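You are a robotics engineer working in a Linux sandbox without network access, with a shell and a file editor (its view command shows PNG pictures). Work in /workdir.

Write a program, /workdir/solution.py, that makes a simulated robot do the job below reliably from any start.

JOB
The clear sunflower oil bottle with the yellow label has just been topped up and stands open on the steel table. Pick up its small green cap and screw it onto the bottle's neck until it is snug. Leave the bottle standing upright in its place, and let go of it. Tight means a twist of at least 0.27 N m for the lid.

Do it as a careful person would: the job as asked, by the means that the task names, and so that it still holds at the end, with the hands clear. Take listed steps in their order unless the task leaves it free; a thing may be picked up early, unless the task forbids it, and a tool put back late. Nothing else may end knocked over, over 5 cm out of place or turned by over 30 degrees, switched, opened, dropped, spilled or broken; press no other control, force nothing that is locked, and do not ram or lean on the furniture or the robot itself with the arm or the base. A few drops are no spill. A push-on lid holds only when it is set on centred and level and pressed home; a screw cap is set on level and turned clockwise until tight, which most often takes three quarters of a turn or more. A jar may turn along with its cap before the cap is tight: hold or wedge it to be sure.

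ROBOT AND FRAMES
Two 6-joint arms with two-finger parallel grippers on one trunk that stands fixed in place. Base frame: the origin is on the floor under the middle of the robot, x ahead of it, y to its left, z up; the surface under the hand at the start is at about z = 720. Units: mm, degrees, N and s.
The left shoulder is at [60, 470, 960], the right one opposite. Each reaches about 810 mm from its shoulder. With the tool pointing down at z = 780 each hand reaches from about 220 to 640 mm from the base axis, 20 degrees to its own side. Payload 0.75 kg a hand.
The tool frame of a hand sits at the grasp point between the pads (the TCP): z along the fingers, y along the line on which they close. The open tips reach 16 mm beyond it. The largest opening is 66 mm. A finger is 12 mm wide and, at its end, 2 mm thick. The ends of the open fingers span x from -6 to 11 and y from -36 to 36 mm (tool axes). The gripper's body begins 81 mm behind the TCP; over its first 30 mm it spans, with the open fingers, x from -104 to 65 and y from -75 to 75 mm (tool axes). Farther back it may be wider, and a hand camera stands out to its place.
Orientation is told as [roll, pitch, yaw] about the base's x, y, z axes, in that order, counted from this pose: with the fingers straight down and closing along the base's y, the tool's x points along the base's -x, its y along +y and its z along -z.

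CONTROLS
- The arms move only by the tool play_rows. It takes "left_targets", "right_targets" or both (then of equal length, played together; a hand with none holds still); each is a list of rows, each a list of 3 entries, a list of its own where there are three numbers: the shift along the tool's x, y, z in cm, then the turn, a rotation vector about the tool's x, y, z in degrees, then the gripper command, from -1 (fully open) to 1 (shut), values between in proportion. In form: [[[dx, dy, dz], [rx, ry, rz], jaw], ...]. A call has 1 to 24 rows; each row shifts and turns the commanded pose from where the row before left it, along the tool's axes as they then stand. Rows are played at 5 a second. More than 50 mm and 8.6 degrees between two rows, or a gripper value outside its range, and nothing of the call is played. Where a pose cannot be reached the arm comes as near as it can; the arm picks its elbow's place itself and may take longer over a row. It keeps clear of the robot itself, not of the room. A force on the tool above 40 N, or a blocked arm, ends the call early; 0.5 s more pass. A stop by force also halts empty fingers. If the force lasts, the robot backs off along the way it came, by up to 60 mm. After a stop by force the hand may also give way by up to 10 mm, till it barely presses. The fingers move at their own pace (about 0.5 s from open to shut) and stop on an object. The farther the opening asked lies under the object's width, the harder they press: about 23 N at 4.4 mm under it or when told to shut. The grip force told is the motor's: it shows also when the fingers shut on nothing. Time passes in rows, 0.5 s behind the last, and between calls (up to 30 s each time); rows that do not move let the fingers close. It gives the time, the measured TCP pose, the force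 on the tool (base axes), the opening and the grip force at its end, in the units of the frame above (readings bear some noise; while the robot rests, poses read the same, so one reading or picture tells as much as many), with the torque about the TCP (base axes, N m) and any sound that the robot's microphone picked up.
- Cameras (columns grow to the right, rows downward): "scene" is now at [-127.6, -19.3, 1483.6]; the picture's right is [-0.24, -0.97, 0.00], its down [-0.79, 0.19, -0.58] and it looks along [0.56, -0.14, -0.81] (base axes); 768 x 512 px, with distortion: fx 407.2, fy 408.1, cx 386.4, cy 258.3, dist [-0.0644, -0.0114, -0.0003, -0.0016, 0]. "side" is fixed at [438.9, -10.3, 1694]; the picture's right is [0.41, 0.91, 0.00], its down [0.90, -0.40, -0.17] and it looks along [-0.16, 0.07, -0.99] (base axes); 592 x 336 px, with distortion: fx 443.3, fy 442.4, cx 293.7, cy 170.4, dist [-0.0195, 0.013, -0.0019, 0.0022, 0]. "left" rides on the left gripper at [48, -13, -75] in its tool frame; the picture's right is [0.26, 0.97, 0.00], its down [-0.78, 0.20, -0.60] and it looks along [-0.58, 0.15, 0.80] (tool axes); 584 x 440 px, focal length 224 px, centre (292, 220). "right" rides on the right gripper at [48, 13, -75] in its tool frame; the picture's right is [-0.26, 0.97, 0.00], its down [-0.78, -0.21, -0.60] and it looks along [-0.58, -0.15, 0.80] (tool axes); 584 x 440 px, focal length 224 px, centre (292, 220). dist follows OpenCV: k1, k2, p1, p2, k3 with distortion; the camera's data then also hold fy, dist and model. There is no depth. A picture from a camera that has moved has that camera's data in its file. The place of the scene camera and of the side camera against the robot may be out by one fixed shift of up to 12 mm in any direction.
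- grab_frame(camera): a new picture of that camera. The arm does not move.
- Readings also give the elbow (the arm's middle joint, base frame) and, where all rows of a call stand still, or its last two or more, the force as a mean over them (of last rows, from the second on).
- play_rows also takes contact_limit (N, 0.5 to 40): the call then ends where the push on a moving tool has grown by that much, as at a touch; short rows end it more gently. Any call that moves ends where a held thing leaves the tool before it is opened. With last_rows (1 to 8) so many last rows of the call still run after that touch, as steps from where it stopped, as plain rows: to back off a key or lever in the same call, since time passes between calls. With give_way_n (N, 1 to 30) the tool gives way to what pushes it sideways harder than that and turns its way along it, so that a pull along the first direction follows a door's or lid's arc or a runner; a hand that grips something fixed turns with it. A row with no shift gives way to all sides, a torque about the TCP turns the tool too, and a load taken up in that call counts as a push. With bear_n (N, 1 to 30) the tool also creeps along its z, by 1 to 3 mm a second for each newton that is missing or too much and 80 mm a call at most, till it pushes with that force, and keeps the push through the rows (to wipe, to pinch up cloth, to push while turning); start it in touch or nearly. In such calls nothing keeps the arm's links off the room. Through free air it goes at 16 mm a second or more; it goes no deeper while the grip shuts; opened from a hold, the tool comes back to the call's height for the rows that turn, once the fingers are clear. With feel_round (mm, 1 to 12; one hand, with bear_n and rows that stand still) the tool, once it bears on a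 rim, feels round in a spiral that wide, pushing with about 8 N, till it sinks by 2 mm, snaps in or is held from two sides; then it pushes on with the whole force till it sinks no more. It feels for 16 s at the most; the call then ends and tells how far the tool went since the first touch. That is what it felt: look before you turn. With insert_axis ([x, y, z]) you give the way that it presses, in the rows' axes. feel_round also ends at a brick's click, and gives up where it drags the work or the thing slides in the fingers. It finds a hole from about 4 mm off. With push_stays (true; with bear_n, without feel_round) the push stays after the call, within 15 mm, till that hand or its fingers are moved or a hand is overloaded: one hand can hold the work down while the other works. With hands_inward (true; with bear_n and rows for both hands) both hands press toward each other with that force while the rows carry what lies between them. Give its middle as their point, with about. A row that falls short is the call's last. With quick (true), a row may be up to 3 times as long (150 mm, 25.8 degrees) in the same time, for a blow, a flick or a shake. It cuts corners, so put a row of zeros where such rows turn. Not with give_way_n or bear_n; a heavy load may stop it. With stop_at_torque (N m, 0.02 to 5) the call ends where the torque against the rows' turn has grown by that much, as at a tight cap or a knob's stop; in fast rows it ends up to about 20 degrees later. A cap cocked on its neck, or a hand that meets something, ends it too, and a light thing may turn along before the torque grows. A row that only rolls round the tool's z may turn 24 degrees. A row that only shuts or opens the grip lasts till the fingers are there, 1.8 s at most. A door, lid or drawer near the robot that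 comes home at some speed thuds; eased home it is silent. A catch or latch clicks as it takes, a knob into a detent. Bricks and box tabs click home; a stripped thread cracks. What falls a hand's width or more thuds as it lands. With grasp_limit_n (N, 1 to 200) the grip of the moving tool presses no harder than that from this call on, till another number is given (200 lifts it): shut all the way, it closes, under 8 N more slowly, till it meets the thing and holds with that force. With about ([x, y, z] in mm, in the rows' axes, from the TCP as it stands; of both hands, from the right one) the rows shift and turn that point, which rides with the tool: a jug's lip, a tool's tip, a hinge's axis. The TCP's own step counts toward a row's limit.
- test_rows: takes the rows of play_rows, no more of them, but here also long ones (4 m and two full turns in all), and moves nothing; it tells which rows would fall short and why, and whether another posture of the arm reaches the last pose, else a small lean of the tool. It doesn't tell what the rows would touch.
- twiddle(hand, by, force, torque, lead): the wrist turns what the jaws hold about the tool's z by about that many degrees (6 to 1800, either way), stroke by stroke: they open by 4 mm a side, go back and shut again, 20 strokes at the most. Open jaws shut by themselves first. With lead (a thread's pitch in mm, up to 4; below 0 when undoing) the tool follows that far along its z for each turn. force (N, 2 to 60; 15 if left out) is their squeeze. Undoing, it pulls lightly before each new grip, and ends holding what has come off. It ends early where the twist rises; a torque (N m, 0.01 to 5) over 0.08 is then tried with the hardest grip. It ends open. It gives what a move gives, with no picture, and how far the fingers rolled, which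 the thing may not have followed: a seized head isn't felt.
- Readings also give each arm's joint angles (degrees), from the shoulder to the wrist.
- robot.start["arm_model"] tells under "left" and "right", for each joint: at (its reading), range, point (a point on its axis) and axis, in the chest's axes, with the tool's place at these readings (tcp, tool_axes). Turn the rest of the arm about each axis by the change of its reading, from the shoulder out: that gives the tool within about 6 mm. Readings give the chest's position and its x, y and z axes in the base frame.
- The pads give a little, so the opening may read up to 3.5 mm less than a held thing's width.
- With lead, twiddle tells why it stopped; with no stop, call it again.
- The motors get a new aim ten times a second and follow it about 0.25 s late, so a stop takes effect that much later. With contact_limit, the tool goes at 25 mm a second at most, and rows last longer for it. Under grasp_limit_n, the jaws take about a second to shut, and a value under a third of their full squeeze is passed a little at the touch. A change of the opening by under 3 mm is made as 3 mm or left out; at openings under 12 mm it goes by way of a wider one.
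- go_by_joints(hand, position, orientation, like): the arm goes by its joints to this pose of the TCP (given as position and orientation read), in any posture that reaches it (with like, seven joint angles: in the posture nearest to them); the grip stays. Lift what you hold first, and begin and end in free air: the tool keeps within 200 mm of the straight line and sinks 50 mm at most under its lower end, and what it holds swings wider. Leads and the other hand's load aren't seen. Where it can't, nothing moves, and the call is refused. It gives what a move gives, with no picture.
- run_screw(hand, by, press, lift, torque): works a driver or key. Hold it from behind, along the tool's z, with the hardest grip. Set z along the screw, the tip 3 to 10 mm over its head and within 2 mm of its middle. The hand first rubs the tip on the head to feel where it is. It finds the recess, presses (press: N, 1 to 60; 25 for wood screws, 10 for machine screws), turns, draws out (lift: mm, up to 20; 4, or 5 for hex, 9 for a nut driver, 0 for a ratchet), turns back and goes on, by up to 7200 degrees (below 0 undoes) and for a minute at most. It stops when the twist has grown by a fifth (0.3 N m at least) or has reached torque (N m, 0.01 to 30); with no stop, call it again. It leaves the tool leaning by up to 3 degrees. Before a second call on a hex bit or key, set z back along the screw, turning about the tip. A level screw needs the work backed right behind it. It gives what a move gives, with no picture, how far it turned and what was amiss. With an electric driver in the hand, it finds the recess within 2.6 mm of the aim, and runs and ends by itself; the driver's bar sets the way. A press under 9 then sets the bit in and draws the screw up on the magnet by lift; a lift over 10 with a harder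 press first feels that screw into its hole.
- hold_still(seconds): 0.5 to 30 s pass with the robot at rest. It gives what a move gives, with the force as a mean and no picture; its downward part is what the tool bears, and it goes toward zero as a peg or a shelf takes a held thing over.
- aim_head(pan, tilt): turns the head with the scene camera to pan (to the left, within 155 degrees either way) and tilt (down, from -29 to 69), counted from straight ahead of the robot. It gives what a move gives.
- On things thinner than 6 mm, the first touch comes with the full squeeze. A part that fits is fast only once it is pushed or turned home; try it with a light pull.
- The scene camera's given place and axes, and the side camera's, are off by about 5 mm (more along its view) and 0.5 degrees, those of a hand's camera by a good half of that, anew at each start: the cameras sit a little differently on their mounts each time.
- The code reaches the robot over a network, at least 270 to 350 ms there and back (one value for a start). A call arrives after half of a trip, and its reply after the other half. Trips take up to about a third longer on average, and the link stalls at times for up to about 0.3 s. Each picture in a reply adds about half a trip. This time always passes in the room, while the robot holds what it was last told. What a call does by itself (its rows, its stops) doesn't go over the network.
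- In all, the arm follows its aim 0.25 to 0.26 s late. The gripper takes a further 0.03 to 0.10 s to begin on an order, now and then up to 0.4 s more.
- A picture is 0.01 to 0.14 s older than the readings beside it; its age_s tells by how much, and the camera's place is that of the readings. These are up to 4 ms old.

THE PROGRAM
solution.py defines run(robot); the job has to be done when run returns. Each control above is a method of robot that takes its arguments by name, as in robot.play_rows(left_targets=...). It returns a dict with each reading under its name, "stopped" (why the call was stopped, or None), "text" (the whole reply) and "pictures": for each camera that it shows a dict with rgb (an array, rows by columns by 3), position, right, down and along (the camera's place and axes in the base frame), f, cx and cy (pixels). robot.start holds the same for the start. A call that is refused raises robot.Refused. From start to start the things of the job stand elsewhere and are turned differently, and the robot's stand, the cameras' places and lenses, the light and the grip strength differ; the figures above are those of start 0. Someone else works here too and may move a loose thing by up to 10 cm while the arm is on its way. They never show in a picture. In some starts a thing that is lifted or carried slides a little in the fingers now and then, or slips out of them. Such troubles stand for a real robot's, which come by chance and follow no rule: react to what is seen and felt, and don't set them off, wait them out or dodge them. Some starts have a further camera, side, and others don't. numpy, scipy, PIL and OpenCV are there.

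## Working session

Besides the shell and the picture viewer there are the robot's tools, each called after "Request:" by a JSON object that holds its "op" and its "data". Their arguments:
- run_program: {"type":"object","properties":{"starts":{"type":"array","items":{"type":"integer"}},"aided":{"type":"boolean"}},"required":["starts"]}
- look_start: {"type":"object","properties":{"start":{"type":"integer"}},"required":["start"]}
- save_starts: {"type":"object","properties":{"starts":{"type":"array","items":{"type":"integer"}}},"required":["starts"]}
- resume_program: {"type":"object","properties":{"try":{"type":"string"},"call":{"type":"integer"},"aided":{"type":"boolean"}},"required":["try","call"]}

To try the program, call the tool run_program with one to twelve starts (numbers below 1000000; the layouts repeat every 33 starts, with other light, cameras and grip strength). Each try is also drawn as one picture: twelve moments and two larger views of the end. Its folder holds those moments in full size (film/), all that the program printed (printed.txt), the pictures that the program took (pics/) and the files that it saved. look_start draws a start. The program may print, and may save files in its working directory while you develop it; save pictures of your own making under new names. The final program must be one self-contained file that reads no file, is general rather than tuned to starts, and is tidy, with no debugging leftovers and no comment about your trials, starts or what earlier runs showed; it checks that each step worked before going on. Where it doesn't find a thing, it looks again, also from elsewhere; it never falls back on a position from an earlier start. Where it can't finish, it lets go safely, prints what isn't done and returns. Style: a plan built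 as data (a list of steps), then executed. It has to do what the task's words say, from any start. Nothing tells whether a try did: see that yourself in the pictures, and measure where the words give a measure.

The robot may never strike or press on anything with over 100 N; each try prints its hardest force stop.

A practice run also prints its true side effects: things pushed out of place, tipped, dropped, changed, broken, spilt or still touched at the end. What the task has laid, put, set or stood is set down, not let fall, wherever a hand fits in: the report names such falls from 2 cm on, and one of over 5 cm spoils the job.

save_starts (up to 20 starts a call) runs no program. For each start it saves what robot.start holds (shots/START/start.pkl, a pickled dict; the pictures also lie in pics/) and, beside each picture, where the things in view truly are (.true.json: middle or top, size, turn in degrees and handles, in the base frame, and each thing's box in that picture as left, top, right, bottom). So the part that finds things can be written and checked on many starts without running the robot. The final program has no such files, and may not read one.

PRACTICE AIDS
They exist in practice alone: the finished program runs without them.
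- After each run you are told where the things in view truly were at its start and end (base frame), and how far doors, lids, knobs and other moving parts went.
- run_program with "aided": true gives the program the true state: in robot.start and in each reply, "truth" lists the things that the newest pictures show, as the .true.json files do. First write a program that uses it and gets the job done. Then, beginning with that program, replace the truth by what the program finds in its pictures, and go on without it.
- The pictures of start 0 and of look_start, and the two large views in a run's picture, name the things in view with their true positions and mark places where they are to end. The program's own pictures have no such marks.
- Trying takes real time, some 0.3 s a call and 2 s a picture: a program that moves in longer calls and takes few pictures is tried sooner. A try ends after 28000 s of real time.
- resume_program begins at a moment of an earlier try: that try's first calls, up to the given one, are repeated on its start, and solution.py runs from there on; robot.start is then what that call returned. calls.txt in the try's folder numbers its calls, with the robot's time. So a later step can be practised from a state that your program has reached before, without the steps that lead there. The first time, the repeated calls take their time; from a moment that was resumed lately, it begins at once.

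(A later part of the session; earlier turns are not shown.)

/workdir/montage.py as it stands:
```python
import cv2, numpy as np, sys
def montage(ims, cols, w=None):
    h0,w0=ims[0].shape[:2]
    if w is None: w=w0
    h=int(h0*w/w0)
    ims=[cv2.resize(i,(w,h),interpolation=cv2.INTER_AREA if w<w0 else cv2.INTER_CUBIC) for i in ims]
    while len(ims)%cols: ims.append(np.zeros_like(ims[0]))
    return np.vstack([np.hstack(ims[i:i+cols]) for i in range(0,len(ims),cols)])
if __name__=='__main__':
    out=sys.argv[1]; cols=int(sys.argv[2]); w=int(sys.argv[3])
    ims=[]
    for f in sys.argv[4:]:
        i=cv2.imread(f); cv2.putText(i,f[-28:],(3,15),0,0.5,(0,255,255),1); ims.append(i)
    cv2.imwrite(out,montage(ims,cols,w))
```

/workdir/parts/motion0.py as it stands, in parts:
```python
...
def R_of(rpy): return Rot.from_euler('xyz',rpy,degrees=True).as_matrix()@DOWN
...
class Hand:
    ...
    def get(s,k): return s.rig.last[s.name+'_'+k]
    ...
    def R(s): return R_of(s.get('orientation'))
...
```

View /workdir/viz/a.png

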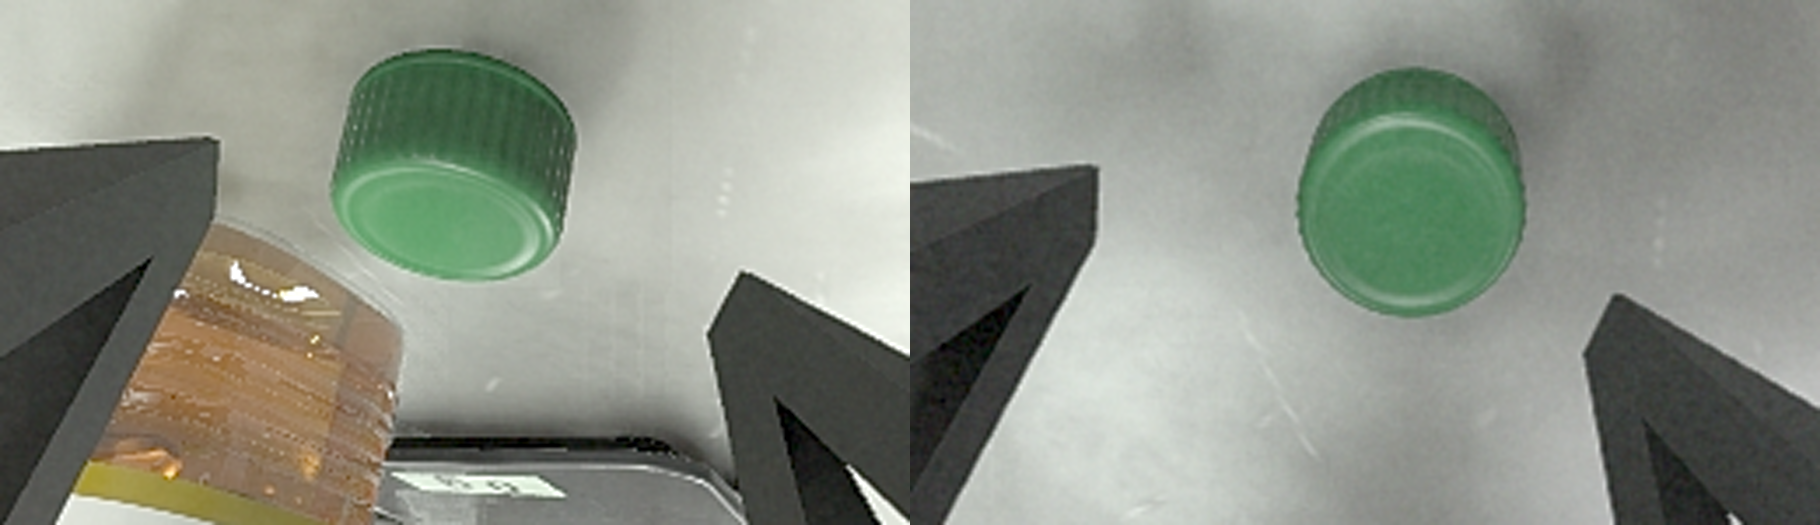

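```bash
cd /workdir; cat > manh.py <<'E'
import pickle, numpy as np, cv2, glob, time, sys
from scipy.spatial.transform import Rotation as Rot
from scipy.optimize import least_squares
def axes(p): return np.array([p['right'],p['down'],p['along']]).T
def segments(p):
    g=cv2.cvtColor(p['rgb'],cv2.COLOR_RGB2GRAY)
    g=(255*(g/255.)**0.7).astype(np.uint8)
    L=cv2.createLineSegmentDetector(cv2.LSD_REFINE_STD).detect(g)[0].reshape(-1,4)
    ln=np.hypot(L[:,2]-L[:,0],L[:,3]-L[:,1])
    return L[ln>14],ln[ln>14]
def manhattan(p,mask=None,dirs=np.eye(3),draw=None):
    L,ln=segments(p)
    if mask is not None:
        t=np.linspace(.1,.9,5)[:,None,None]; u=(L[:,:2]*(1-t)+L[:,2:]*t).round().astype(int)
        k=mask[u[...,1].clip(0,mask.shape[0]-1),u[...,0].clip(0,mask.shape[1]-1)].mean(0)<.5
        L,ln=L[k],ln[k]
    ray=lambda u: np.c_[(u[:,0]+.5-p['cx'])/p['f'],(u[:,1]+.5-p['cy'])/p['f'],np.ones(len(u))]
    a,b=ray(L[:,:2]),ray(L[:,2:]); m=(a+b)/2
    A=axes(p)
    def res(W):  # W: (k,3,3) corrections -> (k,dirs,n) end point offsets in px
        D=np.einsum('ij,kli,dl->kdj',A,W,dirs)
        n=np.cross(m[None,None],D[:,:,None])
        return (n*a).sum(-1)/np.hypot(n[...,0],n[...,1])*p['f']
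    def score(V,s):
        r=np.abs(res(Rot.from_rotvec(V,degrees=True).as_matrix())).min(1)
        sig=np.hypot(0.25,ln/2*np.radians(s))
        return (np.sqrt(ln)*np.exp(-.5*(r/sig)**2)).sum(-1)
    grid=lambda r,s: np.stack(np.meshgrid(*[np.arange(-r,r+.01,s)]*3),-1).reshape(-1,3)
    V=grid(9,1.5); v=V[np.argmax(score(V,1.2))]
    V=v+grid(2,.5); v=V[np.argmax(score(V,.5))]
    for it in range(3):
        r=res(Rot.from_rotvec([v],degrees=True).as_matrix())[0]; j=np.abs(r).argmin(0); i=np.arange(len(j))
        k=np.abs(r[j,i])<np.hypot(.5,ln/2*np.radians(.8))
        f=lambda x: np.r_[(res(Rot.from_rotvec([x],degrees=True).as_matrix())[0][j,i]*np.sqrt(ln/40).clip(0,1.5))[k],x/40]
        s=least_squares(f,v,loss='soft_l1',f_scale=.2); v=s.x
    cov=np.linalg.inv(s.jac.T@s.jac)*.2**2
    if draw is not None:
        for l,jj,kk in zip(L,j,k):
            cv2.line(draw,tuple(l[:2].astype(int)),tuple(l[2:].astype(int)),[(0,0,255),(0,255,0),(255,0,0)][jj] if kk else (0,255,255),1)
    return v,np.sqrt(np.diag(cov)),k.sum()
def finger_mask(h):
    M=np.max([cv2.cvtColor(pickle.load(open(f'shots/{s}/start.pkl','rb'))['pictures'][h]['rgb'],cv2.COLOR_RGB2GRAY) for s in range(20)],0)
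    return cv2.dilate((M<90).astype(np.uint8),np.ones((45,45)))>0
if __name__=='__main__':
    from montage import montage
    np.set_printoptions(precision=1,suppress=True,linewidth=170)
    FM={h:finger_mask(h) for h in('left','right')}
    ims=[]
    for s in (0,3,5,7,13,14):
        for h in ('left','right'):
            out=[]
            P=[pickle.load(open(f'shots/{s}/start.pkl','rb'))['pictures'][h]]+[pickle.load(open(f,'rb'))['pic'] for f in sorted(glob.glob(f'runs/005_start{s}/*_{h}_*.pkl'))]
            for i,p in enumerate(P):
                d=p['rgb'][...,::-1].copy(); t=time.time()
                v,sd,n=manhattan(p,FM[h],draw=d); out.append(f'{v}±{sd.max():.1f} n{n}')
                if s in(5,) and i!=2: ims.append(d)
            print(s,h,*out)
    print(time.time()-t)
    cv2.imwrite('viz/a.png',montage(ims,3))
E
python3 manh.py
```

```text
0 left [-0.7  0.5  0.4]±0.4 n63 [-0.7  0.4  1.3]±0.3 n64 [-0.4  0.9  2.2]±0.4 n54 [-0.5  0.5  3.6]±0.7 n36
0 right [-1.2 -1.6  4.3]±0.5 n47 [-4.7 -3.7  1.4]±0.2 n100 [-4.7 -3.1  1.7]±0.2 n91 [-4.6 -3.4  2.1]±0.2 n96
3 left [ 0.7 -0.7  0.6]±0.3 n64 [ 1. -1. -0.]±0.4 n47 [ 0.9 -0.7 -0.7]±0.6 n39 [ 0.8 -1.  -0.1]±0.8 n35
3 right [-0.1 -9.5  0.3]±1.7 n40 [-0.3 -0.9  1.4]±0.3 n98 [-0.1 -0.9  1.3]±0.3 n89 [-0.2 -1.   1.5]±0.2 n102
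5 left [-3.7  3.1  3.6]±0.4 n45 [-6.9 -5.7  1.7]±0.3 n33 [-3.5  0.6  6.8]±0.5 n23 [-7.5 -2.1  0.1]±0.7 n10
5 right [ 3.6 -2.3 -1.2]±0.7 n30 [ 2.7 -2.  -2.4]±0.3 n73 [ 3.  -2.5 -2. ]±0.4 n61 [ 3.  -2.5 -1.9]±0.3 n72
7 left [-0.2 -3.5 -2.1]±0.3 n43 [ 1.6 -3.5  0.2]±0.3 n29 [ 0.9 -5.4 -2.5]±0.9 n20 [ 5.3 -7.4  5.4]±1.0 n12
7 right [-0.5  1.5 -0.1]±0.1 n29 [-1.   4.5 -2.4]±0.1 n94 [-1.   4.3 -3. ]±0.2 n85 [-0.9  4.3 -2.8]±0.2 n89
13 left [ 0.2 -2.2  1. ]±0.3 n56 [ 0.2 -1.7 -0.1]±0.1 n51 [ 0.6 -1.5 -0.3]±0.5 n43 [-0.2 -1.7 -2.3]±0.7 n28
13 right [-0.3 10.4 -1.5]±0.8 n30 [ 0.8  1.6 -0.8]±0.1 n87 [ 0.9  1.4 -0.9]±0.1 n84 [1.  1.4 1.1]±0.3 n80
14 left [-4.4 -0.9  0.1]±0.3 n52 [-3.6 -2.1  1.9]±0.2 n63 [-3.6 -2.1  3.4]±0.4 n65 [-3.9 -2.1  2.5]±0.4 n58
14 right [-0.8  5.4  3.8]±0.5 n47 [-3.8 -4.1  2.2]±0.5 n94 [-3.8 -4.1  1.6]±0.4 n101 [-4.  -4.2  0.6]±0.1 n103
0.1429734230041504
```

View /workdir/viz/a.png

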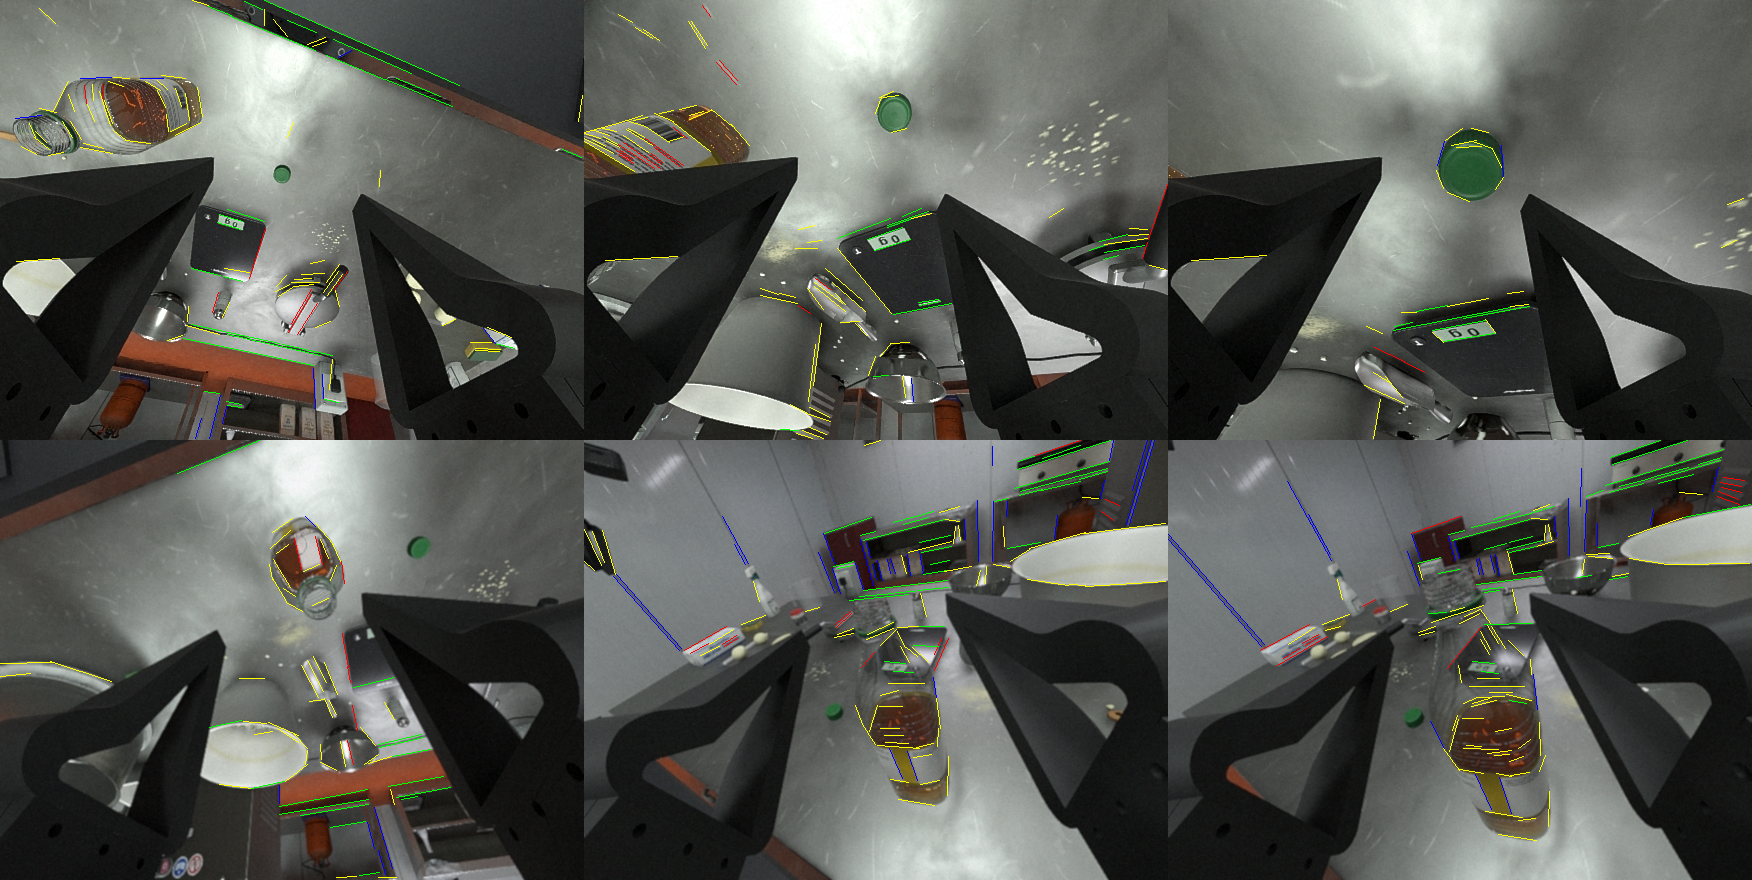

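```bash
cd /workdir; cat > fing.py <<'E'
import pickle, numpy as np, cv2, sys, time
sys.path.insert(0,'parts')
from motion0 import R_of
from scipy.optimize import least_squares
from scipy.ndimage import map_coordinates, gaussian_filter
def sample(img,uv): return map_coordinates(img,[uv[...,1]-.5,uv[...,0]-.5],order=1,mode='nearest')
def finger_points(half,slope,ztip=16,x0=-6):
    P=[];T=[]
    for s in(-1,1):
        for x in np.linspace(-4.5,4,10): P.append([x,s*half,ztip]); T.append([s,0,0])
        for d in np.linspace(2,30,20): P.append([x0-slope*d,s*half,ztip-d]); T.append([s*slope,0,s])
    return np.array(P),np.array(T,float)
def calib(p,pos,A,half,slope=.4,draw=None,full=False):
    g=np.log(gaussian_filter(p['rgb'].astype(np.float32).mean(2),.6)+25); g0=p['rgb'].astype(np.float32).mean(2)
    P,T=finger_points(half,slope)
    def pr(X,c):
        d=(X-c[...,None,:])@A
        return d[...,:2]/d[...,2:]*p['f']+[p['cx'],p['cy']]
    u=pr(P,pos); t=pr(P+T*.1,pos)-u; t/=np.linalg.norm(t,axis=1)[:,None]; n=np.c_[t[:,1],-t[:,0]]
    n*=np.sign(((pr(P*[1,0,1],pos)-u)*n).sum(1))[:,None]
    G=np.stack(np.meshgrid(*[np.arange(-8,8.1,.8)]*3),-1).reshape(-1,3)
    U=pr(P,pos+G); sc=np.clip(sample(g,U+2*n)-sample(g,U-2*n),-.5,.5).sum(1)
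    c=pos+G[sc.argmax()]
    for it in range(2):
        u=pr(P,c); s=np.arange(-3,3.01,.25)
        prof=sample(g0,u[:,None]+s[:,None]*n[:,None])
        d=np.clip(np.diff(prof,axis=1),0,None)**2; w=d.sum(1)
        off=(d*(s[1:]-.125)).sum(1)/(w+1e-6); ok=prof[:,-3:].mean(1)>1.5*prof[:,:3].mean(1)+5
        e=u+off[:,None]*n
        r=least_squares(lambda c:np.r_[((pr(P,c)-e)*n).sum(1)[ok],(c-pos)/20],c,loss='soft_l1',f_scale=.3); c=r.x
    if draw is not None:
        for q in pr(P,c): cv2.circle(draw,tuple((q*16-8).astype(int)),8,(0,0,255),-1,shift=4)
    return c-pos,np.sqrt(np.mean(r.fun[:-3]**2)),ok.sum()
if __name__=='__main__':
    np.set_printoptions(precision=2,suppress=True,linewidth=170)
    D=[pickle.load(open(f'shots/{s}/start.pkl','rb')) for s in range(40)]
    for slope in (.3,.35,.4,.45):
      for h in('left','right'):
        O=[]
        for d in D[:40 if slope==.4 else 12]:
            p=d['pictures'][h]; R=R_of(d[h+'_orientation']); A=R.T@np.array([p['right'],p['down'],p['along']]).T
            pos=R.T@(p['position']-d[h+'_position'])
            o,rms,n=calib(p,pos,A,d[h+'_finger_gap']/2,slope); O.append(np.r_[o,rms,n])
        O=np.array(O); print(slope,h,np.median(O,0),O.std(0),O[:,3].max())
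E
python3 fing.py
```

```text
0.3 left [-4.24  0.1  -0.11  0.89 49.5 ] [2.32 1.52 3.03 0.14 3.48] 1.1121901386488635
0.3 right [-6.52 -0.83  0.09  0.98 50.5 ] [1.85 1.32 2.85 0.11 3.14] 1.1667650257771363
0.35 left [-4.9   0.08 -0.12  1.13 46.5 ] [2.26 1.52 3.05 0.11 3.09] 1.3430667269370813
0.35 right [-7.27 -0.79  0.15  1.25 47.  ] [1.79 1.29 2.84 0.1  3.27] 1.3978426980962444
0.4 left [-7.24  0.52 -0.63  1.18 42.  ] [2.31 1.94 2.7  0.12 2.58] 1.396300863961396
0.4 right [-7.56 -0.3  -0.22  1.29 42.  ] [1.99 1.93 2.97 0.13 4.03] 1.4534862150034715
0.45 left [-5.78  0.04 -0.2   1.2  37.  ] [2.17 1.52 3.02 0.11 2.32] 1.309408360187393
0.45 right [-7.36 -0.79 -0.03  1.21 36.  ] [1.55 1.32 2.83 0.14 3.48] 1.4357342113294904
```

```bash
cd /workdir; cat > fing2.py <<'E'
from fing import *
np.set_printoptions(precision=2,suppress=True,linewidth=170)
D=[pickle.load(open(f'shots/{s}/start.pkl','rb')) for s in range(40)]
ims=[]
for slope in (.1,.13,.16,.19,.22):
  for h in('left','right'):
    O=[]
    for d in D[:40 if slope==.16 else 10]:
        p=d['pictures'][h]; R=R_of(d[h+'_orientation']); A=R.T@np.array([p['right'],p['down'],p['along']]).T
        pos=R.T@(p['position']-d[h+'_position']); dr=p['rgb'][...,::-1].copy()
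        o,rms,n=calib(p,pos,A,d[h+'_finger_gap']/2,slope,draw=dr); O.append(np.r_[o,rms,n])
    if slope==.16: ims.append(cv2.resize(dr[130:330,150:450],None,fx=3,fy=3))
    O=np.array(O); print(slope,h,np.median(O,0),O.std(0),O[:,3].max())
cv2.imwrite('viz/a.png',np.hstack(ims))
E
python3 fing2.py
```

```text
0.1 left [-2.16  0.72  0.45  0.89 57.  ] [2.19 1.59 3.22 0.13 5.44] 1.1124490357388963
0.1 right [-3.57 -1.12  0.35  0.89 57.5 ] [1.59 1.35 3.06 0.1  4.04] 1.090602483934519
0.13 left [-2.57  0.71  0.43  0.73 56.  ] [2.15 1.58 3.22 0.15 5.2 ] 1.0064298985607842
0.13 right [-4.01 -1.13  0.41  0.73 57.  ] [1.61 1.36 3.07 0.14 4.04] 1.071050756490785
0.16 left [-4.16  0.98 -0.23  0.68 59.  ] [2.41 1.94 2.56 0.15 4.04] 1.1079013585054478
0.16 right [-4.41 -0.77  0.62  0.69 57.  ] [1.89 1.66 2.54 0.14 3.48] 1.008042786682164
0.19 left [-3.38  0.65  0.28  0.66 55.  ] [2.13 1.58 3.22 0.19 4.66] 0.9766395696010916
0.19 right [-4.79 -1.08  0.34  0.6  57.  ] [1.62 1.37 3.07 0.14 3.91] 0.9439892249832621
0.22 left [-3.83  0.61  0.2   0.73 53.  ] [2.11 1.58 3.21 0.23 4.39] 0.9989012816080147
0.22 right [-5.25 -1.06  0.21  0.66 54.  ] [1.61 1.37 3.06 0.15 3.55] 0.9442873629730577
```

View /workdir/viz/a.png

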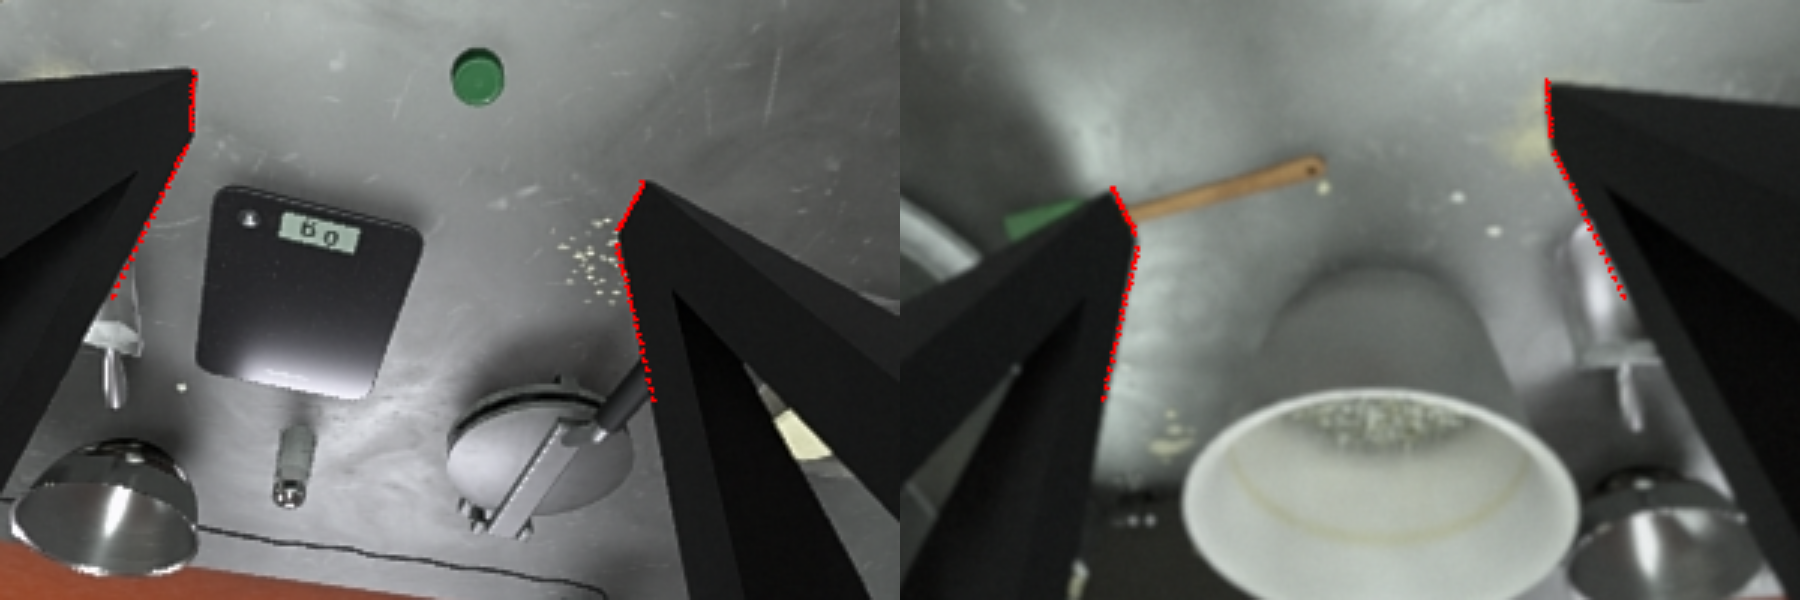

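```bash
cd /workdir; cat > fing3.py <<'E'
from fing import *
np.set_printoptions(precision=3,suppress=True,linewidth=170)
def model(m,half):
    x2,a,b,x1,c,d=m
    P=[];T=[]
    for s in(-1,1):
        for t in np.linspace(.2,.75,8): P.append([x2+(x1-x2)*t,s*half,16]); T.append([1,0,0])
        for t in np.linspace(2,26,14): P.append([x2-a*t,s*(half+b*t),16-t]); T.append([-a,s*b,-1])
        for t in np.linspace(2,22,12): P.append([x1+c*t,s*(half+2+d*t),16-t]); T.append([c,s*d,-1])
    return np.array(P),np.array(T,float)
def pr(X,c,A):
    d=(X-c)@A
    return d[...,:2]/d[...,2:]*224.4+[292,220]
def edges(g0,m,half,c,A,w):
    P,T=model(m,half); u=pr(P,c,A); t=pr(P+T*.1,c,A)-u; t/=np.linalg.norm(t,axis=1)[:,None]; n=np.c_[t[:,1],-t[:,0]]
    inside=pr(np.c_[np.full(len(P),2.),np.sign(P[:,1])*(half+3),np.minimum(P[:,2],16)-3],c,A)
    n*=np.sign(((u-inside)*n).sum(1))[:,None]
    s=np.arange(-w,w+.01,.25); prof=sample(g0,u[:,None]+s[:,None]*n[:,None])
    d=np.clip(np.diff(prof,axis=1),0,None)**3; off=(d*(s[1:]-.125)).sum(1)/(d.sum(1)+1e-6)
    return u+off[:,None]*n,n,prof[:,-3:].mean(1)>1.5*prof[:,:3].mean(1)+5
I=[]
for s in range(40):
    d=pickle.load(open(f'shots/{s}/start.pkl','rb'))
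    for h in('left','right'):
        p=d['pictures'][h]; R=R_of(d[h+'_orientation']); A=R.T@np.array([p['right'],p['down'],p['along']]).T
        pos=R.T@(p['position']-d[h+'_position']); half=d[h+'_finger_gap']/2
        o,_,_=calib(p,pos,A,half,.16)
        I.append(dict(g=p['rgb'].astype(np.float32).mean(2),A=A,pos=pos,c=pos+o+[4,0,0],half=half,rgb=p['rgb']))
m=np.array([-2,.16,.03,9,.15,.2])
for it in range(8):
    for i in I: i['e']=edges(i['g'],m,i['half'],i['c'],i['A'],8 if it<3 else 3)
    def inner(m,i,c): 
        e,n,ok=i['e']; return ((pr(model(m,i['half'])[0],c,i['A'])-e)*n).sum(1)[ok]
    def outer(m):
        out=[];P=model(m,33)[0]
        for i in I:
            e,n,ok=i['e']; f=lambda c:((pr(P,c,i['A'])-e)*n).sum(1)[ok]
            r=f(i['c']); J=np.array([(f(i['c']+d*.01)-r)/.01 for d in np.eye(3)]).T
            w=i.setdefault('w',None); w=np.ones(len(r)) if it==0 else 1/(1+(inner(m0,i,i['c'])/.7)**2)**.5
            dc=-np.linalg.lstsq(J*w[:,None],r*w,rcond=None)[0]; i['dc']=dc; out.append((r+J@dc)*w)
        out.append([30*np.mean([(i['c']+i['dc']-i['pos'])[0] for i in I])])
        return np.concatenate(out)
    m0=m.copy(); r=least_squares(outer,m,max_nfev=6); m=r.x; outer(m)
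    for i in I: i['c']=i['c']+i['dc']
    O=np.array([i['c']-i['pos'] for i in I])
    print(m,np.sqrt(np.mean(r.fun**2)),O[::2].mean(0),O[1::2].mean(0),O.std(0))
ims=[]
for i in I[10:12]:
    dr=i['rgb'][...,::-1].copy()
    for q in pr(model(m,33)[0],i['c'],i['A']): cv2.circle(dr,tuple((q*16-8).astype(int)),8,(0,0,255),-1,shift=4)
    ims.append(cv2.resize(dr[130:300,150:450],None,fx=3,fy=3))
cv2.imwrite('viz/a.png',np.hstack(ims))
print(np.linalg.norm(O,axis=1).round(1))
E
python3 fing3.py
```

```text
[-1.686  0.31   0.074  8.251  0.166  0.414] 0.7056874408197243 [ 0.415  0.367 -0.679] [-0.416 -0.139 -0.342] [2.291 1.863 2.457]
[-1.63   0.349  0.092  8.151  0.159  0.548] 0.24307581012652466 [ 0.407  0.369 -0.686] [-0.407 -0.146 -0.242] [2.297 1.852 2.516]
[-1.62   0.357  0.096  8.156  0.171  0.534] 0.2642854210487929 [ 0.407  0.371 -0.694] [-0.407 -0.154 -0.207] [2.299 1.851 2.531]
[-1.607  0.358  0.097  8.177  0.177  0.519] 0.23376540135688406 [ 0.404  0.38  -0.67 ] [-0.404 -0.176 -0.146] [2.303 1.852 2.545]
[-1.601  0.358  0.097  8.185  0.178  0.519] 0.23281873501327166 [ 0.404  0.387 -0.657] [-0.404 -0.182 -0.13 ] [2.306 1.853 2.544]
[-1.598  0.358  0.097  8.189  0.178  0.519] 0.2318755589367117 [ 0.403  0.391 -0.65 ] [-0.403 -0.184 -0.127] [2.309 1.854 2.542]
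[-1.597  0.358  0.097  8.191  0.178  0.519] 0.23076802314534509 [ 0.402  0.393 -0.646] [-0.402 -0.185 -0.127] [2.31  1.854 2.54 ]
[-1.596  0.358  0.097  8.191  0.178  0.519] 0.23059968957057145 [ 0.402  0.393 -0.646] [-0.402 -0.185 -0.128] [2.311 1.854 2.54 ]
[2.6 1.7 2.9 1.9 4.9 1.9 1.7 2.4 4.8 4.5 3.1 2.  2.5 2.2 5.  2.8 9.  9.3 2.2 2.6 4.8 3.9 5.3 3.  3.7 2.8 3.2 3.  3.1 4.7 5.2 4.6 7.2 1.2 1.1 0.9 3.9 3.2 2.8 7.1 4.4 4.6
 5.3 4.6 3.  2.2 4.8 2.5 3.4 2.3 6.2 1.9 2.6 2.9 3.  2.4 3.8 3.3 2.8 2.9 4.  3.1 4.2 4.9 5.3 3.7 1.7 3.6 2.7 1.4 2.9 4.8 3.  4.8 3.4 4.6 6.7 3.  2.3 2.6]
```

View /workdir/viz/a.png

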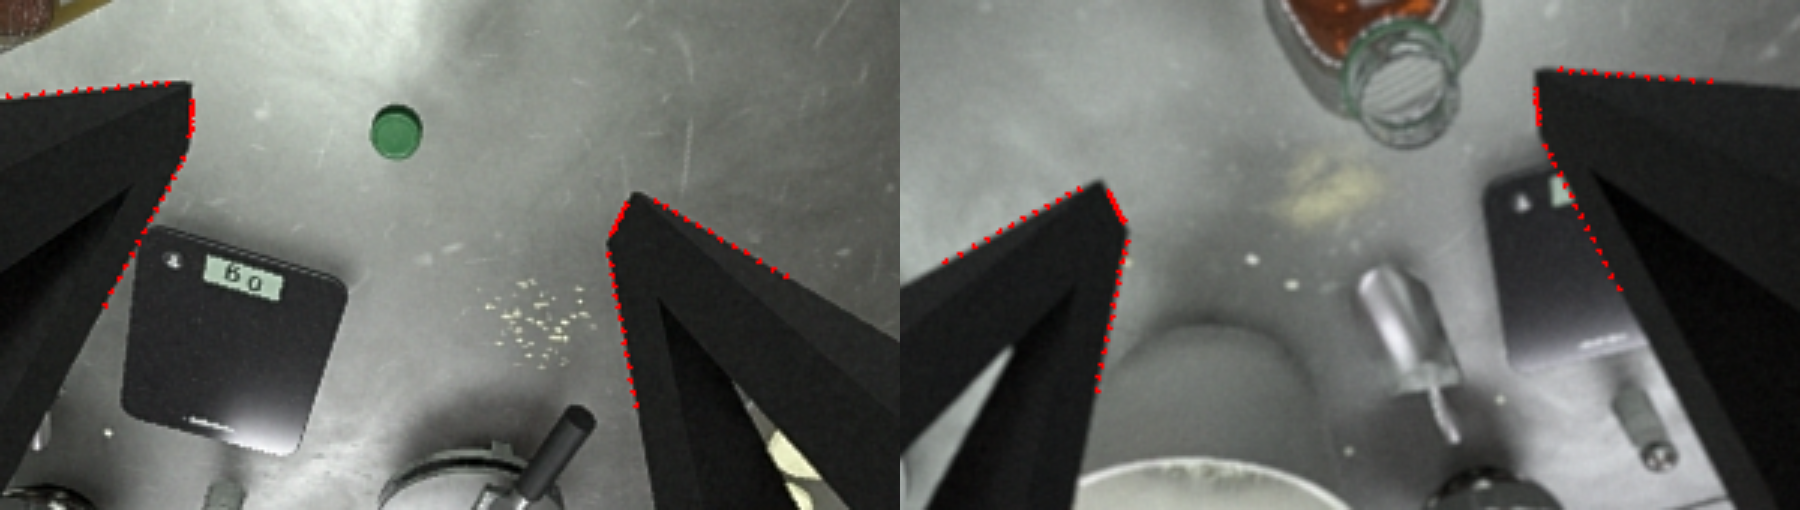

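```bash
cd /workdir; cat > parts/base.py <<'E'
import warnings

import cv2
import numpy as np
from scipy.ndimage import gaussian_filter, map_coordinates
from scipy.optimize import least_squares
from scipy.spatial.transform import Rotation

warnings.filterwarnings("ignore", message="Gimbal lock")

UP = np.array([0.0, 0.0, 1.0])
FINGERS_DOWN = np.diag([-1.0, 1.0, -1.0])


def rot(vector):
    """Rotation matrix (or matrices) of a rotation vector in degrees."""
    return Rotation.from_rotvec(vector, degrees=True).as_matrix()


def rotvec(matrix):
    return Rotation.from_matrix(matrix).as_rotvec(degrees=True)


def unit(v):
    return v / np.linalg.norm(v, axis=-1, keepdims=True)


def size(v):
    return float(np.linalg.norm(v))


def swing(a, b):
    """Rotation vector of the least turn that takes direction a to direction b."""
    axis = np.cross(a, b)
    return axis / max(size(axis), 1e-9) * np.degrees(np.arctan2(size(axis), a @ b))


def grid(reach, step, dims):
    ticks = np.arange(-reach, reach + step / 2, step)
    return np.stack(np.meshgrid(*[ticks] * dims), -1).reshape(-1, dims)


E
cat > parts/vision1.py <<'E'
def sample(image, uv):
    """Values of an image at pixel coordinates, whose origin is the corner of the first pixel."""
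    if image.ndim == 3:
        return np.stack([sample(image[..., i], uv) for i in range(3)], -1)
    return map_coordinates(image, [uv[..., 1] - 0.5, uv[..., 0] - 0.5], order=1, mode="nearest")


class View:
    """A white-balanced picture with its camera's place and axes in some frame."""

    def __init__(self, picture, position=None, axes=None):
        rgb = picture["rgb"].astype(np.float32)
        light = rgb.mean(2)
        plain = (np.ptp(rgb, axis=2) < 0.25 * light) & (light > 50) & (rgb.max(2) < 245)
        cast = np.median(rgb[plain] / light[plain][:, None], axis=0) if plain.sum() > 500 else np.ones(3)
        self.rgb = (rgb / cast).astype(np.float32)
        self.grey = self.rgb.mean(2)
        red, green, blue = np.moveaxis(cv2.GaussianBlur(self.rgb, (0, 0), 0.7), 2, 0)
        self.green = (green - np.maximum(red, blue)) / (green + 20)
        self.amber = (red - blue) / (red + 30) * (red > 0.95 * green)
        self.position = np.array(picture["position"] if position is None else position, float)
        self.axes = np.array([picture[k] for k in ("right", "down", "along")]).T if axes is None else axes
        self.focal = np.array([picture["f"], picture.get("fy", picture["f"])])
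        self.centre = np.array([picture["cx"], picture["cy"]])
        self.dist = np.array(picture.get("dist", np.zeros(5)), float)

    def _distort(self, xy):
        if not self.dist.any():
            return xy
        k1, k2, p1, p2, k3 = self.dist
        x, y = xy[..., 0], xy[..., 1]
        r = np.minimum(x * x + y * y, 2.0)
        gain = 1 + r * (k1 + r * (k2 + r * k3))
        return np.stack([x * gain + 2 * p1 * x * y + p2 * (r + 2 * x * x),
                         y * gain + 2 * p2 * x * y + p1 * (r + 2 * y * y)], -1)

    def project(self, points):
        local = (points - self.position) @ self.axes
        return self._distort(local[..., :2] / np.maximum(local[..., 2:], 1.0)) * self.focal + self.centre

    def ray(self, uv):
        seen = (np.asarray(uv, float) - self.centre) / self.focal
        xy = seen
        for _ in range(8):
            xy = xy + seen - self._distort(xy)
        return np.concatenate([xy, np.ones_like(xy[..., :1])], -1) @ self.axes.T

    def inside(self, uv, margin=2):
        return ((uv > margin) & (uv < np.array(self.grey.shape[::-1]) - margin)).all(-1)


def finger_edges(half_gap):
    """Points on the outline of both fingertips and the outline's direction there, in the tool frame."""
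    points, along = [], []
    for side in (-1, 1):
        for x in np.linspace(0.4, 5.8, 8):
            points.append([x, side * half_gap, 16])
            along.append([1, 0, 0])
        for back in np.linspace(2, 26, 14):
            points.append([-1.6 - 0.358 * back, side * (half_gap + 0.097 * back), 16 - back])
            along.append([-0.358, 0.097 * side, -1])
        for back in np.linspace(2, 22, 12):
            points.append([8.2 + 0.178 * back, side * (half_gap + 2 + 0.519 * back), 16 - back])
            along.append([0.178, 0.519 * side, -1])
    return np.array(points), np.array(along, float)


def mount_shift(view, gap):
    """How far a hand camera (view in the tool frame) truly sits from its given place, or None."""
    points, along = finger_edges(gap / 2)
    uv = view.project(points)
    tangent = unit(view.project(points + 0.1 * along) - uv)
    normal = np.c_[tangent[:, 1], -tangent[:, 0]]
    flesh = np.c_[np.full(len(points), 2.0), np.sign(points[:, 1]) * (gap / 2 + 3), points[:, 2] - 3]
    normal *= np.sign(((uv - view.project(flesh)) * normal).sum(1))[:, None]
    shade = np.log(gaussian_filter(view.grey, 0.6) + 25)
    shifts = grid(10, 1.0, 3)
    tried = view.project(points - shifts[:, None])
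    contrast = np.clip(sample(shade, tried + 2 * normal) - sample(shade, tried - 2 * normal), -0.5, 0.5)
    shift = shifts[contrast.sum(1).argmax()]
    steps = np.arange(-3, 3.01, 0.25)
    for _ in range(3):
        uv = view.project(points - shift)
        profile = sample(view.grey, uv[:, None] + steps[:, None] * normal[:, None])
        rise = np.clip(np.diff(profile, axis=1), 0, None) ** 3
        edge = uv + normal * ((rise * (steps[1:] - 0.125)).sum(1) / (rise.sum(1) + 1e-6))[:, None]
        clear = profile[:, -3:].mean(1) > 1.5 * profile[:, :3].mean(1) + 5
        if clear.sum() < 30:
            return None
        fit = least_squares(lambda s: ((view.project(points - s) - edge) * normal).sum(1)[clear], shift,
                            loss="soft_l1", f_scale=0.3)
        shift = fit.x
    return shift if np.median(np.abs(fit.fun)) < 0.5 else None


def true_up(view):
    """The vertical, from the upright and level edges of the room in a view that looks across it, or None."""
    grey = (255 * np.clip(view.grey / 255, 0, 1) ** 0.7).astype(np.uint8)
    lines = cv2.createLineSegmentDetector(cv2.LSD_REFINE_STD).detect(grey)[0]
    if lines is None:
        return None
    ends = lines.reshape(-1, 2, 2) + 0.5
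    length = np.linalg.norm(ends[:, 0] - ends[:, 1], axis=1)
    ends, length = ends[length > 14], length[length > 14]
    rays = view.ray(ends) @ view.axes
    middle = rays.mean(1)

    def misses(turns):
        """Pixels by which each line's end misses the way to each of the three vanishing points."""
        directions = np.swapaxes(view.axes.T @ rot(turns), 1, 2)
        normal = np.cross(middle, directions[:, :, None])
        return (normal * rays[:, 0]).sum(-1) / np.hypot(normal[..., 0], normal[..., 1]) * view.focal[0]

    def best(turns, slack):
        spread = np.hypot(0.25, length / 2 * np.radians(slack))
        votes = np.sqrt(length) * np.exp(-0.5 * (np.abs(misses(turns)).min(1) / spread) ** 2)
        return turns[votes.sum(1).argmax()]

    turn = best(best(grid(10.5, 1.5, 3), 1.2) + grid(2, 0.5, 3), 0.5)
    weight = np.minimum(np.sqrt(length / 40), 1.5)
    for _ in range(3):
        miss = np.abs(misses([turn])[0])
        family = miss.argmin(0)
        used = np.flatnonzero(miss.min(0) < np.hypot(0.5, length / 2 * np.radians(0.8)))
        fit = least_squares(lambda t: np.r_[misses([t])[0][family[used], used] * weight[used], t / 40], turn,
                            loss="soft_l1", f_scale=0.2)
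        turn = fit.x
    doubt = 0.2 * np.sqrt(np.diag(np.linalg.inv(fit.jac.T @ fit.jac)))[:2].max()
    if doubt > 0.4 or length[used][family[used] == 2].sum() < 200:
        return None
    return rot(turn) @ UP


def green_patches(view, least, threshold=0.17):
    count, labels, stats, _ = cv2.connectedComponentsWithStats((view.green > threshold).astype(np.uint8))
    return [labels == i for i in range(1, count) if stats[i, cv2.CC_STAT_AREA] >= least]


def outline(view, patch):
    """Sub-pixel points along the convex outline of a green patch, with their outward normals."""
    contour = max(cv2.findContours(patch.astype(np.uint8), cv2.RETR_EXTERNAL, cv2.CHAIN_APPROX_NONE)[0], key=len)
    points = contour[:, 0] + 0.5
    smooth = gaussian_filter(points, (2, 0), mode="wrap")
    tangent = unit(np.roll(smooth, -1, 0) - np.roll(smooth, 1, 0) + 1e-6)
    normal = np.c_[-tangent[:, 1], tangent[:, 0]]
    steps = np.arange(-2.5, 3.51, 0.25)
    colours = sample(view.rgb, smooth[:, None] + steps[:, None] * normal[:, None])
    inner, outer = colours[:, :3].mean(1), colours[:, -3:].mean(1)
    change = inner - outer
    share = ((colours - outer[:, None]) * change[:, None]).sum(2) / ((change ** 2).sum(1)[:, None] + 1e-6)
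    edge = smooth + normal * (steps[0] - 0.125 + 0.25 * np.clip(share, 0, 1).sum(1))[:, None]
    keep = view.inside(edge, 4)
    return edge[keep], normal[keep], outer[keep]


def circles(centre, axis, profile, count=72):
    """Points on the circles of a body of revolution, given as (radius, height) pairs."""
    first = unit(np.cross(axis, [0.36, 0.8, 0.48]))
    angle = np.linspace(0, 2 * np.pi, count, endpoint=False)[:, None]
    rim = np.cos(angle) * first + np.sin(angle) * np.cross(axis, first)
    return np.concatenate([centre + r * rim + h * axis for r, h in profile])


BEARINGS = np.c_[np.cos(np.radians(np.arange(0, 360, 3))), np.sin(np.radians(np.arange(0, 360, 3)))]


def outside(view, edge, centre, axis, profile):
    """Signed pixel distances of points from the outline of a convex body of revolution."""
    support = (view.project(circles(centre, axis, profile)) @ BEARINGS.T).max(0)
    return (edge @ BEARINGS.T - support).max(1)


def fit_body(view, edge, centre, axis, profile, stiffness=None):
    """Fit a body of revolution to outline points, some of which may belong to what hides it.

    The axis stays as given unless a stiffness (pixels per degree) lets it lean.
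    Returns the centre, the axis and the points' signed distances."""
    first = unit(np.cross(axis, [0.36, 0.8, 0.48]))
    leans = np.array([first, np.cross(axis, first)])

    def pose(x):
        return x[:3], axis if stiffness is None else rot(x[3:] @ leans) @ axis

    x = np.r_[centre, np.zeros(0 if stiffness is None else 2)]
    for scale in (8.0, 3.0, 1.2, 0.6, 0.6):
        miss = outside(view, edge, *pose(x), profile)
        weight = 1 / (1 + (miss / np.where(miss < 0, scale, 2 * scale)) ** 2)
        x = least_squares(lambda p: np.r_[weight * outside(view, edge, *pose(p), profile), p[3:] * (stiffness or 0)],
                          x, max_nfev=8, diff_step=None, x_scale=1.0).x
    return (*pose(x), outside(view, edge, *pose(x), profile))


E
cat > dev.py <<'E'
import pickle,glob,sys,time
exec(open('parts/base.py').read()+open('parts/vision1.py').read())
from montage import montage
np.set_printoptions(precision=1,suppress=True,linewidth=170)
def R_of(rpy): return Rotation.from_euler('xyz',rpy,degrees=True).as_matrix()@FINGERS_DOWN
def load(f):
    d=pickle.load(open(f,'rb')); return d
def toolview(d):
    h=d['cam']; r=d['read']; p=d['pic']; R=R_of(r[h+'_orientation']); t=np.array(r[h+'_position'])
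    return View(p,R.T@(p['position']-t),R.T@np.array([p['right'],p['down'],p['along']]).T),t,R
def zoom(view,pts,extra=(),pad=15,W=450):
    lo=np.maximum(pts.min(0)-pad,0).astype(int); n=int((pts.max(0)+pad-lo).max()); k=W/n
    M=np.array([[k,0,-k*(lo[0]-.5)-.5],[0,k,-k*(lo[1]-.5)-.5]])
    im=cv2.warpAffine((255*np.clip(view.rgb/255,0,1)**.7).astype(np.uint8)[...,::-1].copy(),M,(W,W),flags=cv2.INTER_CUBIC)
    for P,c in [(pts,(0,255,255))]+list(extra):
        for q in P: cv2.circle(im,tuple(((q-lo)*k).astype(int).tolist()),1,c,-1)
    return im
E
cat > capcal.py <<'E'
from dev import *
data=[]
for s in (0,3,5,7,13,14):
    fs=sorted(glob.glob(f'runs/005_start{s}/*_left_*.pkl')); sh=[]; ups=[]
    for f in fs:
        d=load(f); v,t,R=toolview(d); sh.append(mount_shift(v,66)); ups.append(true_up(View(d['pic'])))
    print(s,sh,[None if u is None else swing(u,UP) for u in ups])
    sh=np.median([x for x in sh if x is not None],0)
    for f in fs:
        d=load(f); v,t,R=toolview(d); v.position+=sh
        c=np.array([x for x in d['truth'] if x['name']=='lid'][0]['centre']); ct=R.T@(c-t)
        u=v.project(ct); P=green_patches(v,100)
        m=min(P,key=lambda m:size(np.argwhere(m).mean(0)[::-1]-u))
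        e,n,o=outline(v,m); up=[x for x in ups if x is not None]; up=R.T@(unit(np.mean(up,0)) if up else UP)
        data.append((s,v,e,ct,up,t,R,any(x is not None for x in ups)))
def prof(m): return [(m[0],-9),(m[1],m[2]),((m[1]+m[3])/2+.2*(m[1]-m[3]),(m[2]+9)/2+.2*(9-m[2])),(m[3],9)]
m=np.array([18.2,18.2,6.5,16.])
ims=[]
for s,v,e,ct,up,t,R,ok in data:
    t0=time.time(); c,a,r=fit_body(v,e,ct,up,prof(m)); dt=time.time()-t0
    c2,a2,r2=fit_body(v,e,c,up,prof(m),0.02)
    print(s,ok,'err',R@(c-ct),'rms %.2f %.2f'%(r.std(),r2.std()),'lean',R@swing(up,a2),'%.2f'%dt)
    if ct[2]<60: ims.append(zoom(v,e,[(v.project(circles(c,a,prof(m))),(0,0,255))],pad=6))
cv2.imwrite('viz/a.png',montage(ims,3))
pickle.dump(data,open('viz/capdata.pkl','wb'))
E
python3 capcal.py | sed 's/array//g'
```

```text
0 [([-2. , -1. , -0.4]), ([-1.4, -1.3,  0.4]), ([-1.9, -1.7,  1. ])] [([-0.7,  0.5,  0. ]), ([-0.5,  0.5,  0. ]), ([-0.6,  0.5,  0. ])]
3 [([ 1.9,  1.4, -0.9]), ([ 0.5,  1.2, -0.3]), ([ 0.8,  1.7, -0.1])] [([ 1.1, -1. ,  0. ]), ([ 1. , -0.9,  0. ]), ([ 1.1, -0.6,  0. ])]
5 [([2.7, 1.6, 1.3]), ([1.8, 1.9, 1.6]), ([1.6, 1.5, 0.6])] [([-7.3, -5.3,  0. ]), ([-7.9, -5. ,  0. ]), ([-7.2, -5.1,  0. ])]
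7 [([ 4. , -1.2, -3.2]), ([ 3.3, -1.6, -2.7]), ([ 3.1, -2.1, -2.8])] [([ 0.1, -1.5,  0. ]), ([ 0.5, -1.2,  0. ]), ([-0. , -1.5,  0. ])]
13 [([ 0.5,  1.9, -2.9]), ([-0.6,  2. , -2.8]), ([-0.5,  2. , -2.1])] [([ 0.5, -1.7,  0. ]), ([ 0.4, -1.5,  0. ]), ([ 0.1, -1.8,  0. ])]
14 [([-3.1,  0.9, -1.2]), None, ([-3.2,  1.1, -0.1])] [([-3.6, -2. ,  0. ]), ([-3.6, -1.8,  0. ]), ([-4.1, -2. ,  0. ])]
0 True err [ 0.4 -1.1 -2.4] rms 0.22 0.22 lean [1.1 0.5 0. ] 0.02
0 True err [-1.7 -2.2 -0.6] rms 0.75 0.76 lean [ 0.7 -0.5  0. ] 0.02
0 True err [-2.4 -1.6  0.5] rms 0.88 0.80 lean [-0.7 -1.2 -0. ] 0.02
3 True err [-0.2 -2.8 -3.7] rms 0.71 0.65 lean [ 4.5  3.7 -0.1] 0.02
3 True err [ 1.2  0.1 -1.6] rms 0.69 0.69 lean [ 1.2  0.6 -0. ] 0.02
3 True err [ 1.2  0.9 -0.6] rms 8.53 8.53 lean [ 0.6  0.2 -0. ] 0.03
5 True err [12.4 16.3 -6.4] rms 0.24 0.20 lean [-3.8 -5.4 -0.4] 0.02
5 True err [ 7.7  8.9 -4. ] rms 0.28 0.21 lean [-3.6 -5.7 -0.4] 0.02
5 True err [ 5.6  6.1 -2.9] rms 0.88 0.76 lean [-3.7 -5.9 -0.4] 0.02
7 True err [-5.8  3.2 -1.8] rms 0.60 0.59 lean [-1.8  1.9  0. ] 0.02
7 True err [-1.7  3.9 -1.7] rms 0.37 0.33 lean [-1.4  0.5  0. ] 0.02
7 True err [-0.2  4.4 -1.9] rms 0.43 0.44 lean [ 0.1  0.7 -0. ] 0.02
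13 True err [-1.1  1.4 -4.8] rms 0.66 0.60 lean [ 3.2  4.  -0.1] 0.02
13 True err [ 1.8  3.7 -2.2] rms 0.92 0.90 lean [-0.7  1.2  0. ] 0.02
13 True err [ 2.6  4.5 -0.6] rms 2.33 2.27 lean [-1.3 -0.7  0. ] 0.02
14 True err [ -3.3   9.2 -15.4] rms 0.25 0.24 lean [-0.2  1.   0.1] 0.02
14 True err [ -1.9   3.3 -11.7] rms 0.59 0.60 lean [0.4 0.3 0. ] 0.02
14 True err [-0.2  2.5 -9. ] rms 0.48 0.39 lean [-0.7 -1.3 -0.1] 0.02
```

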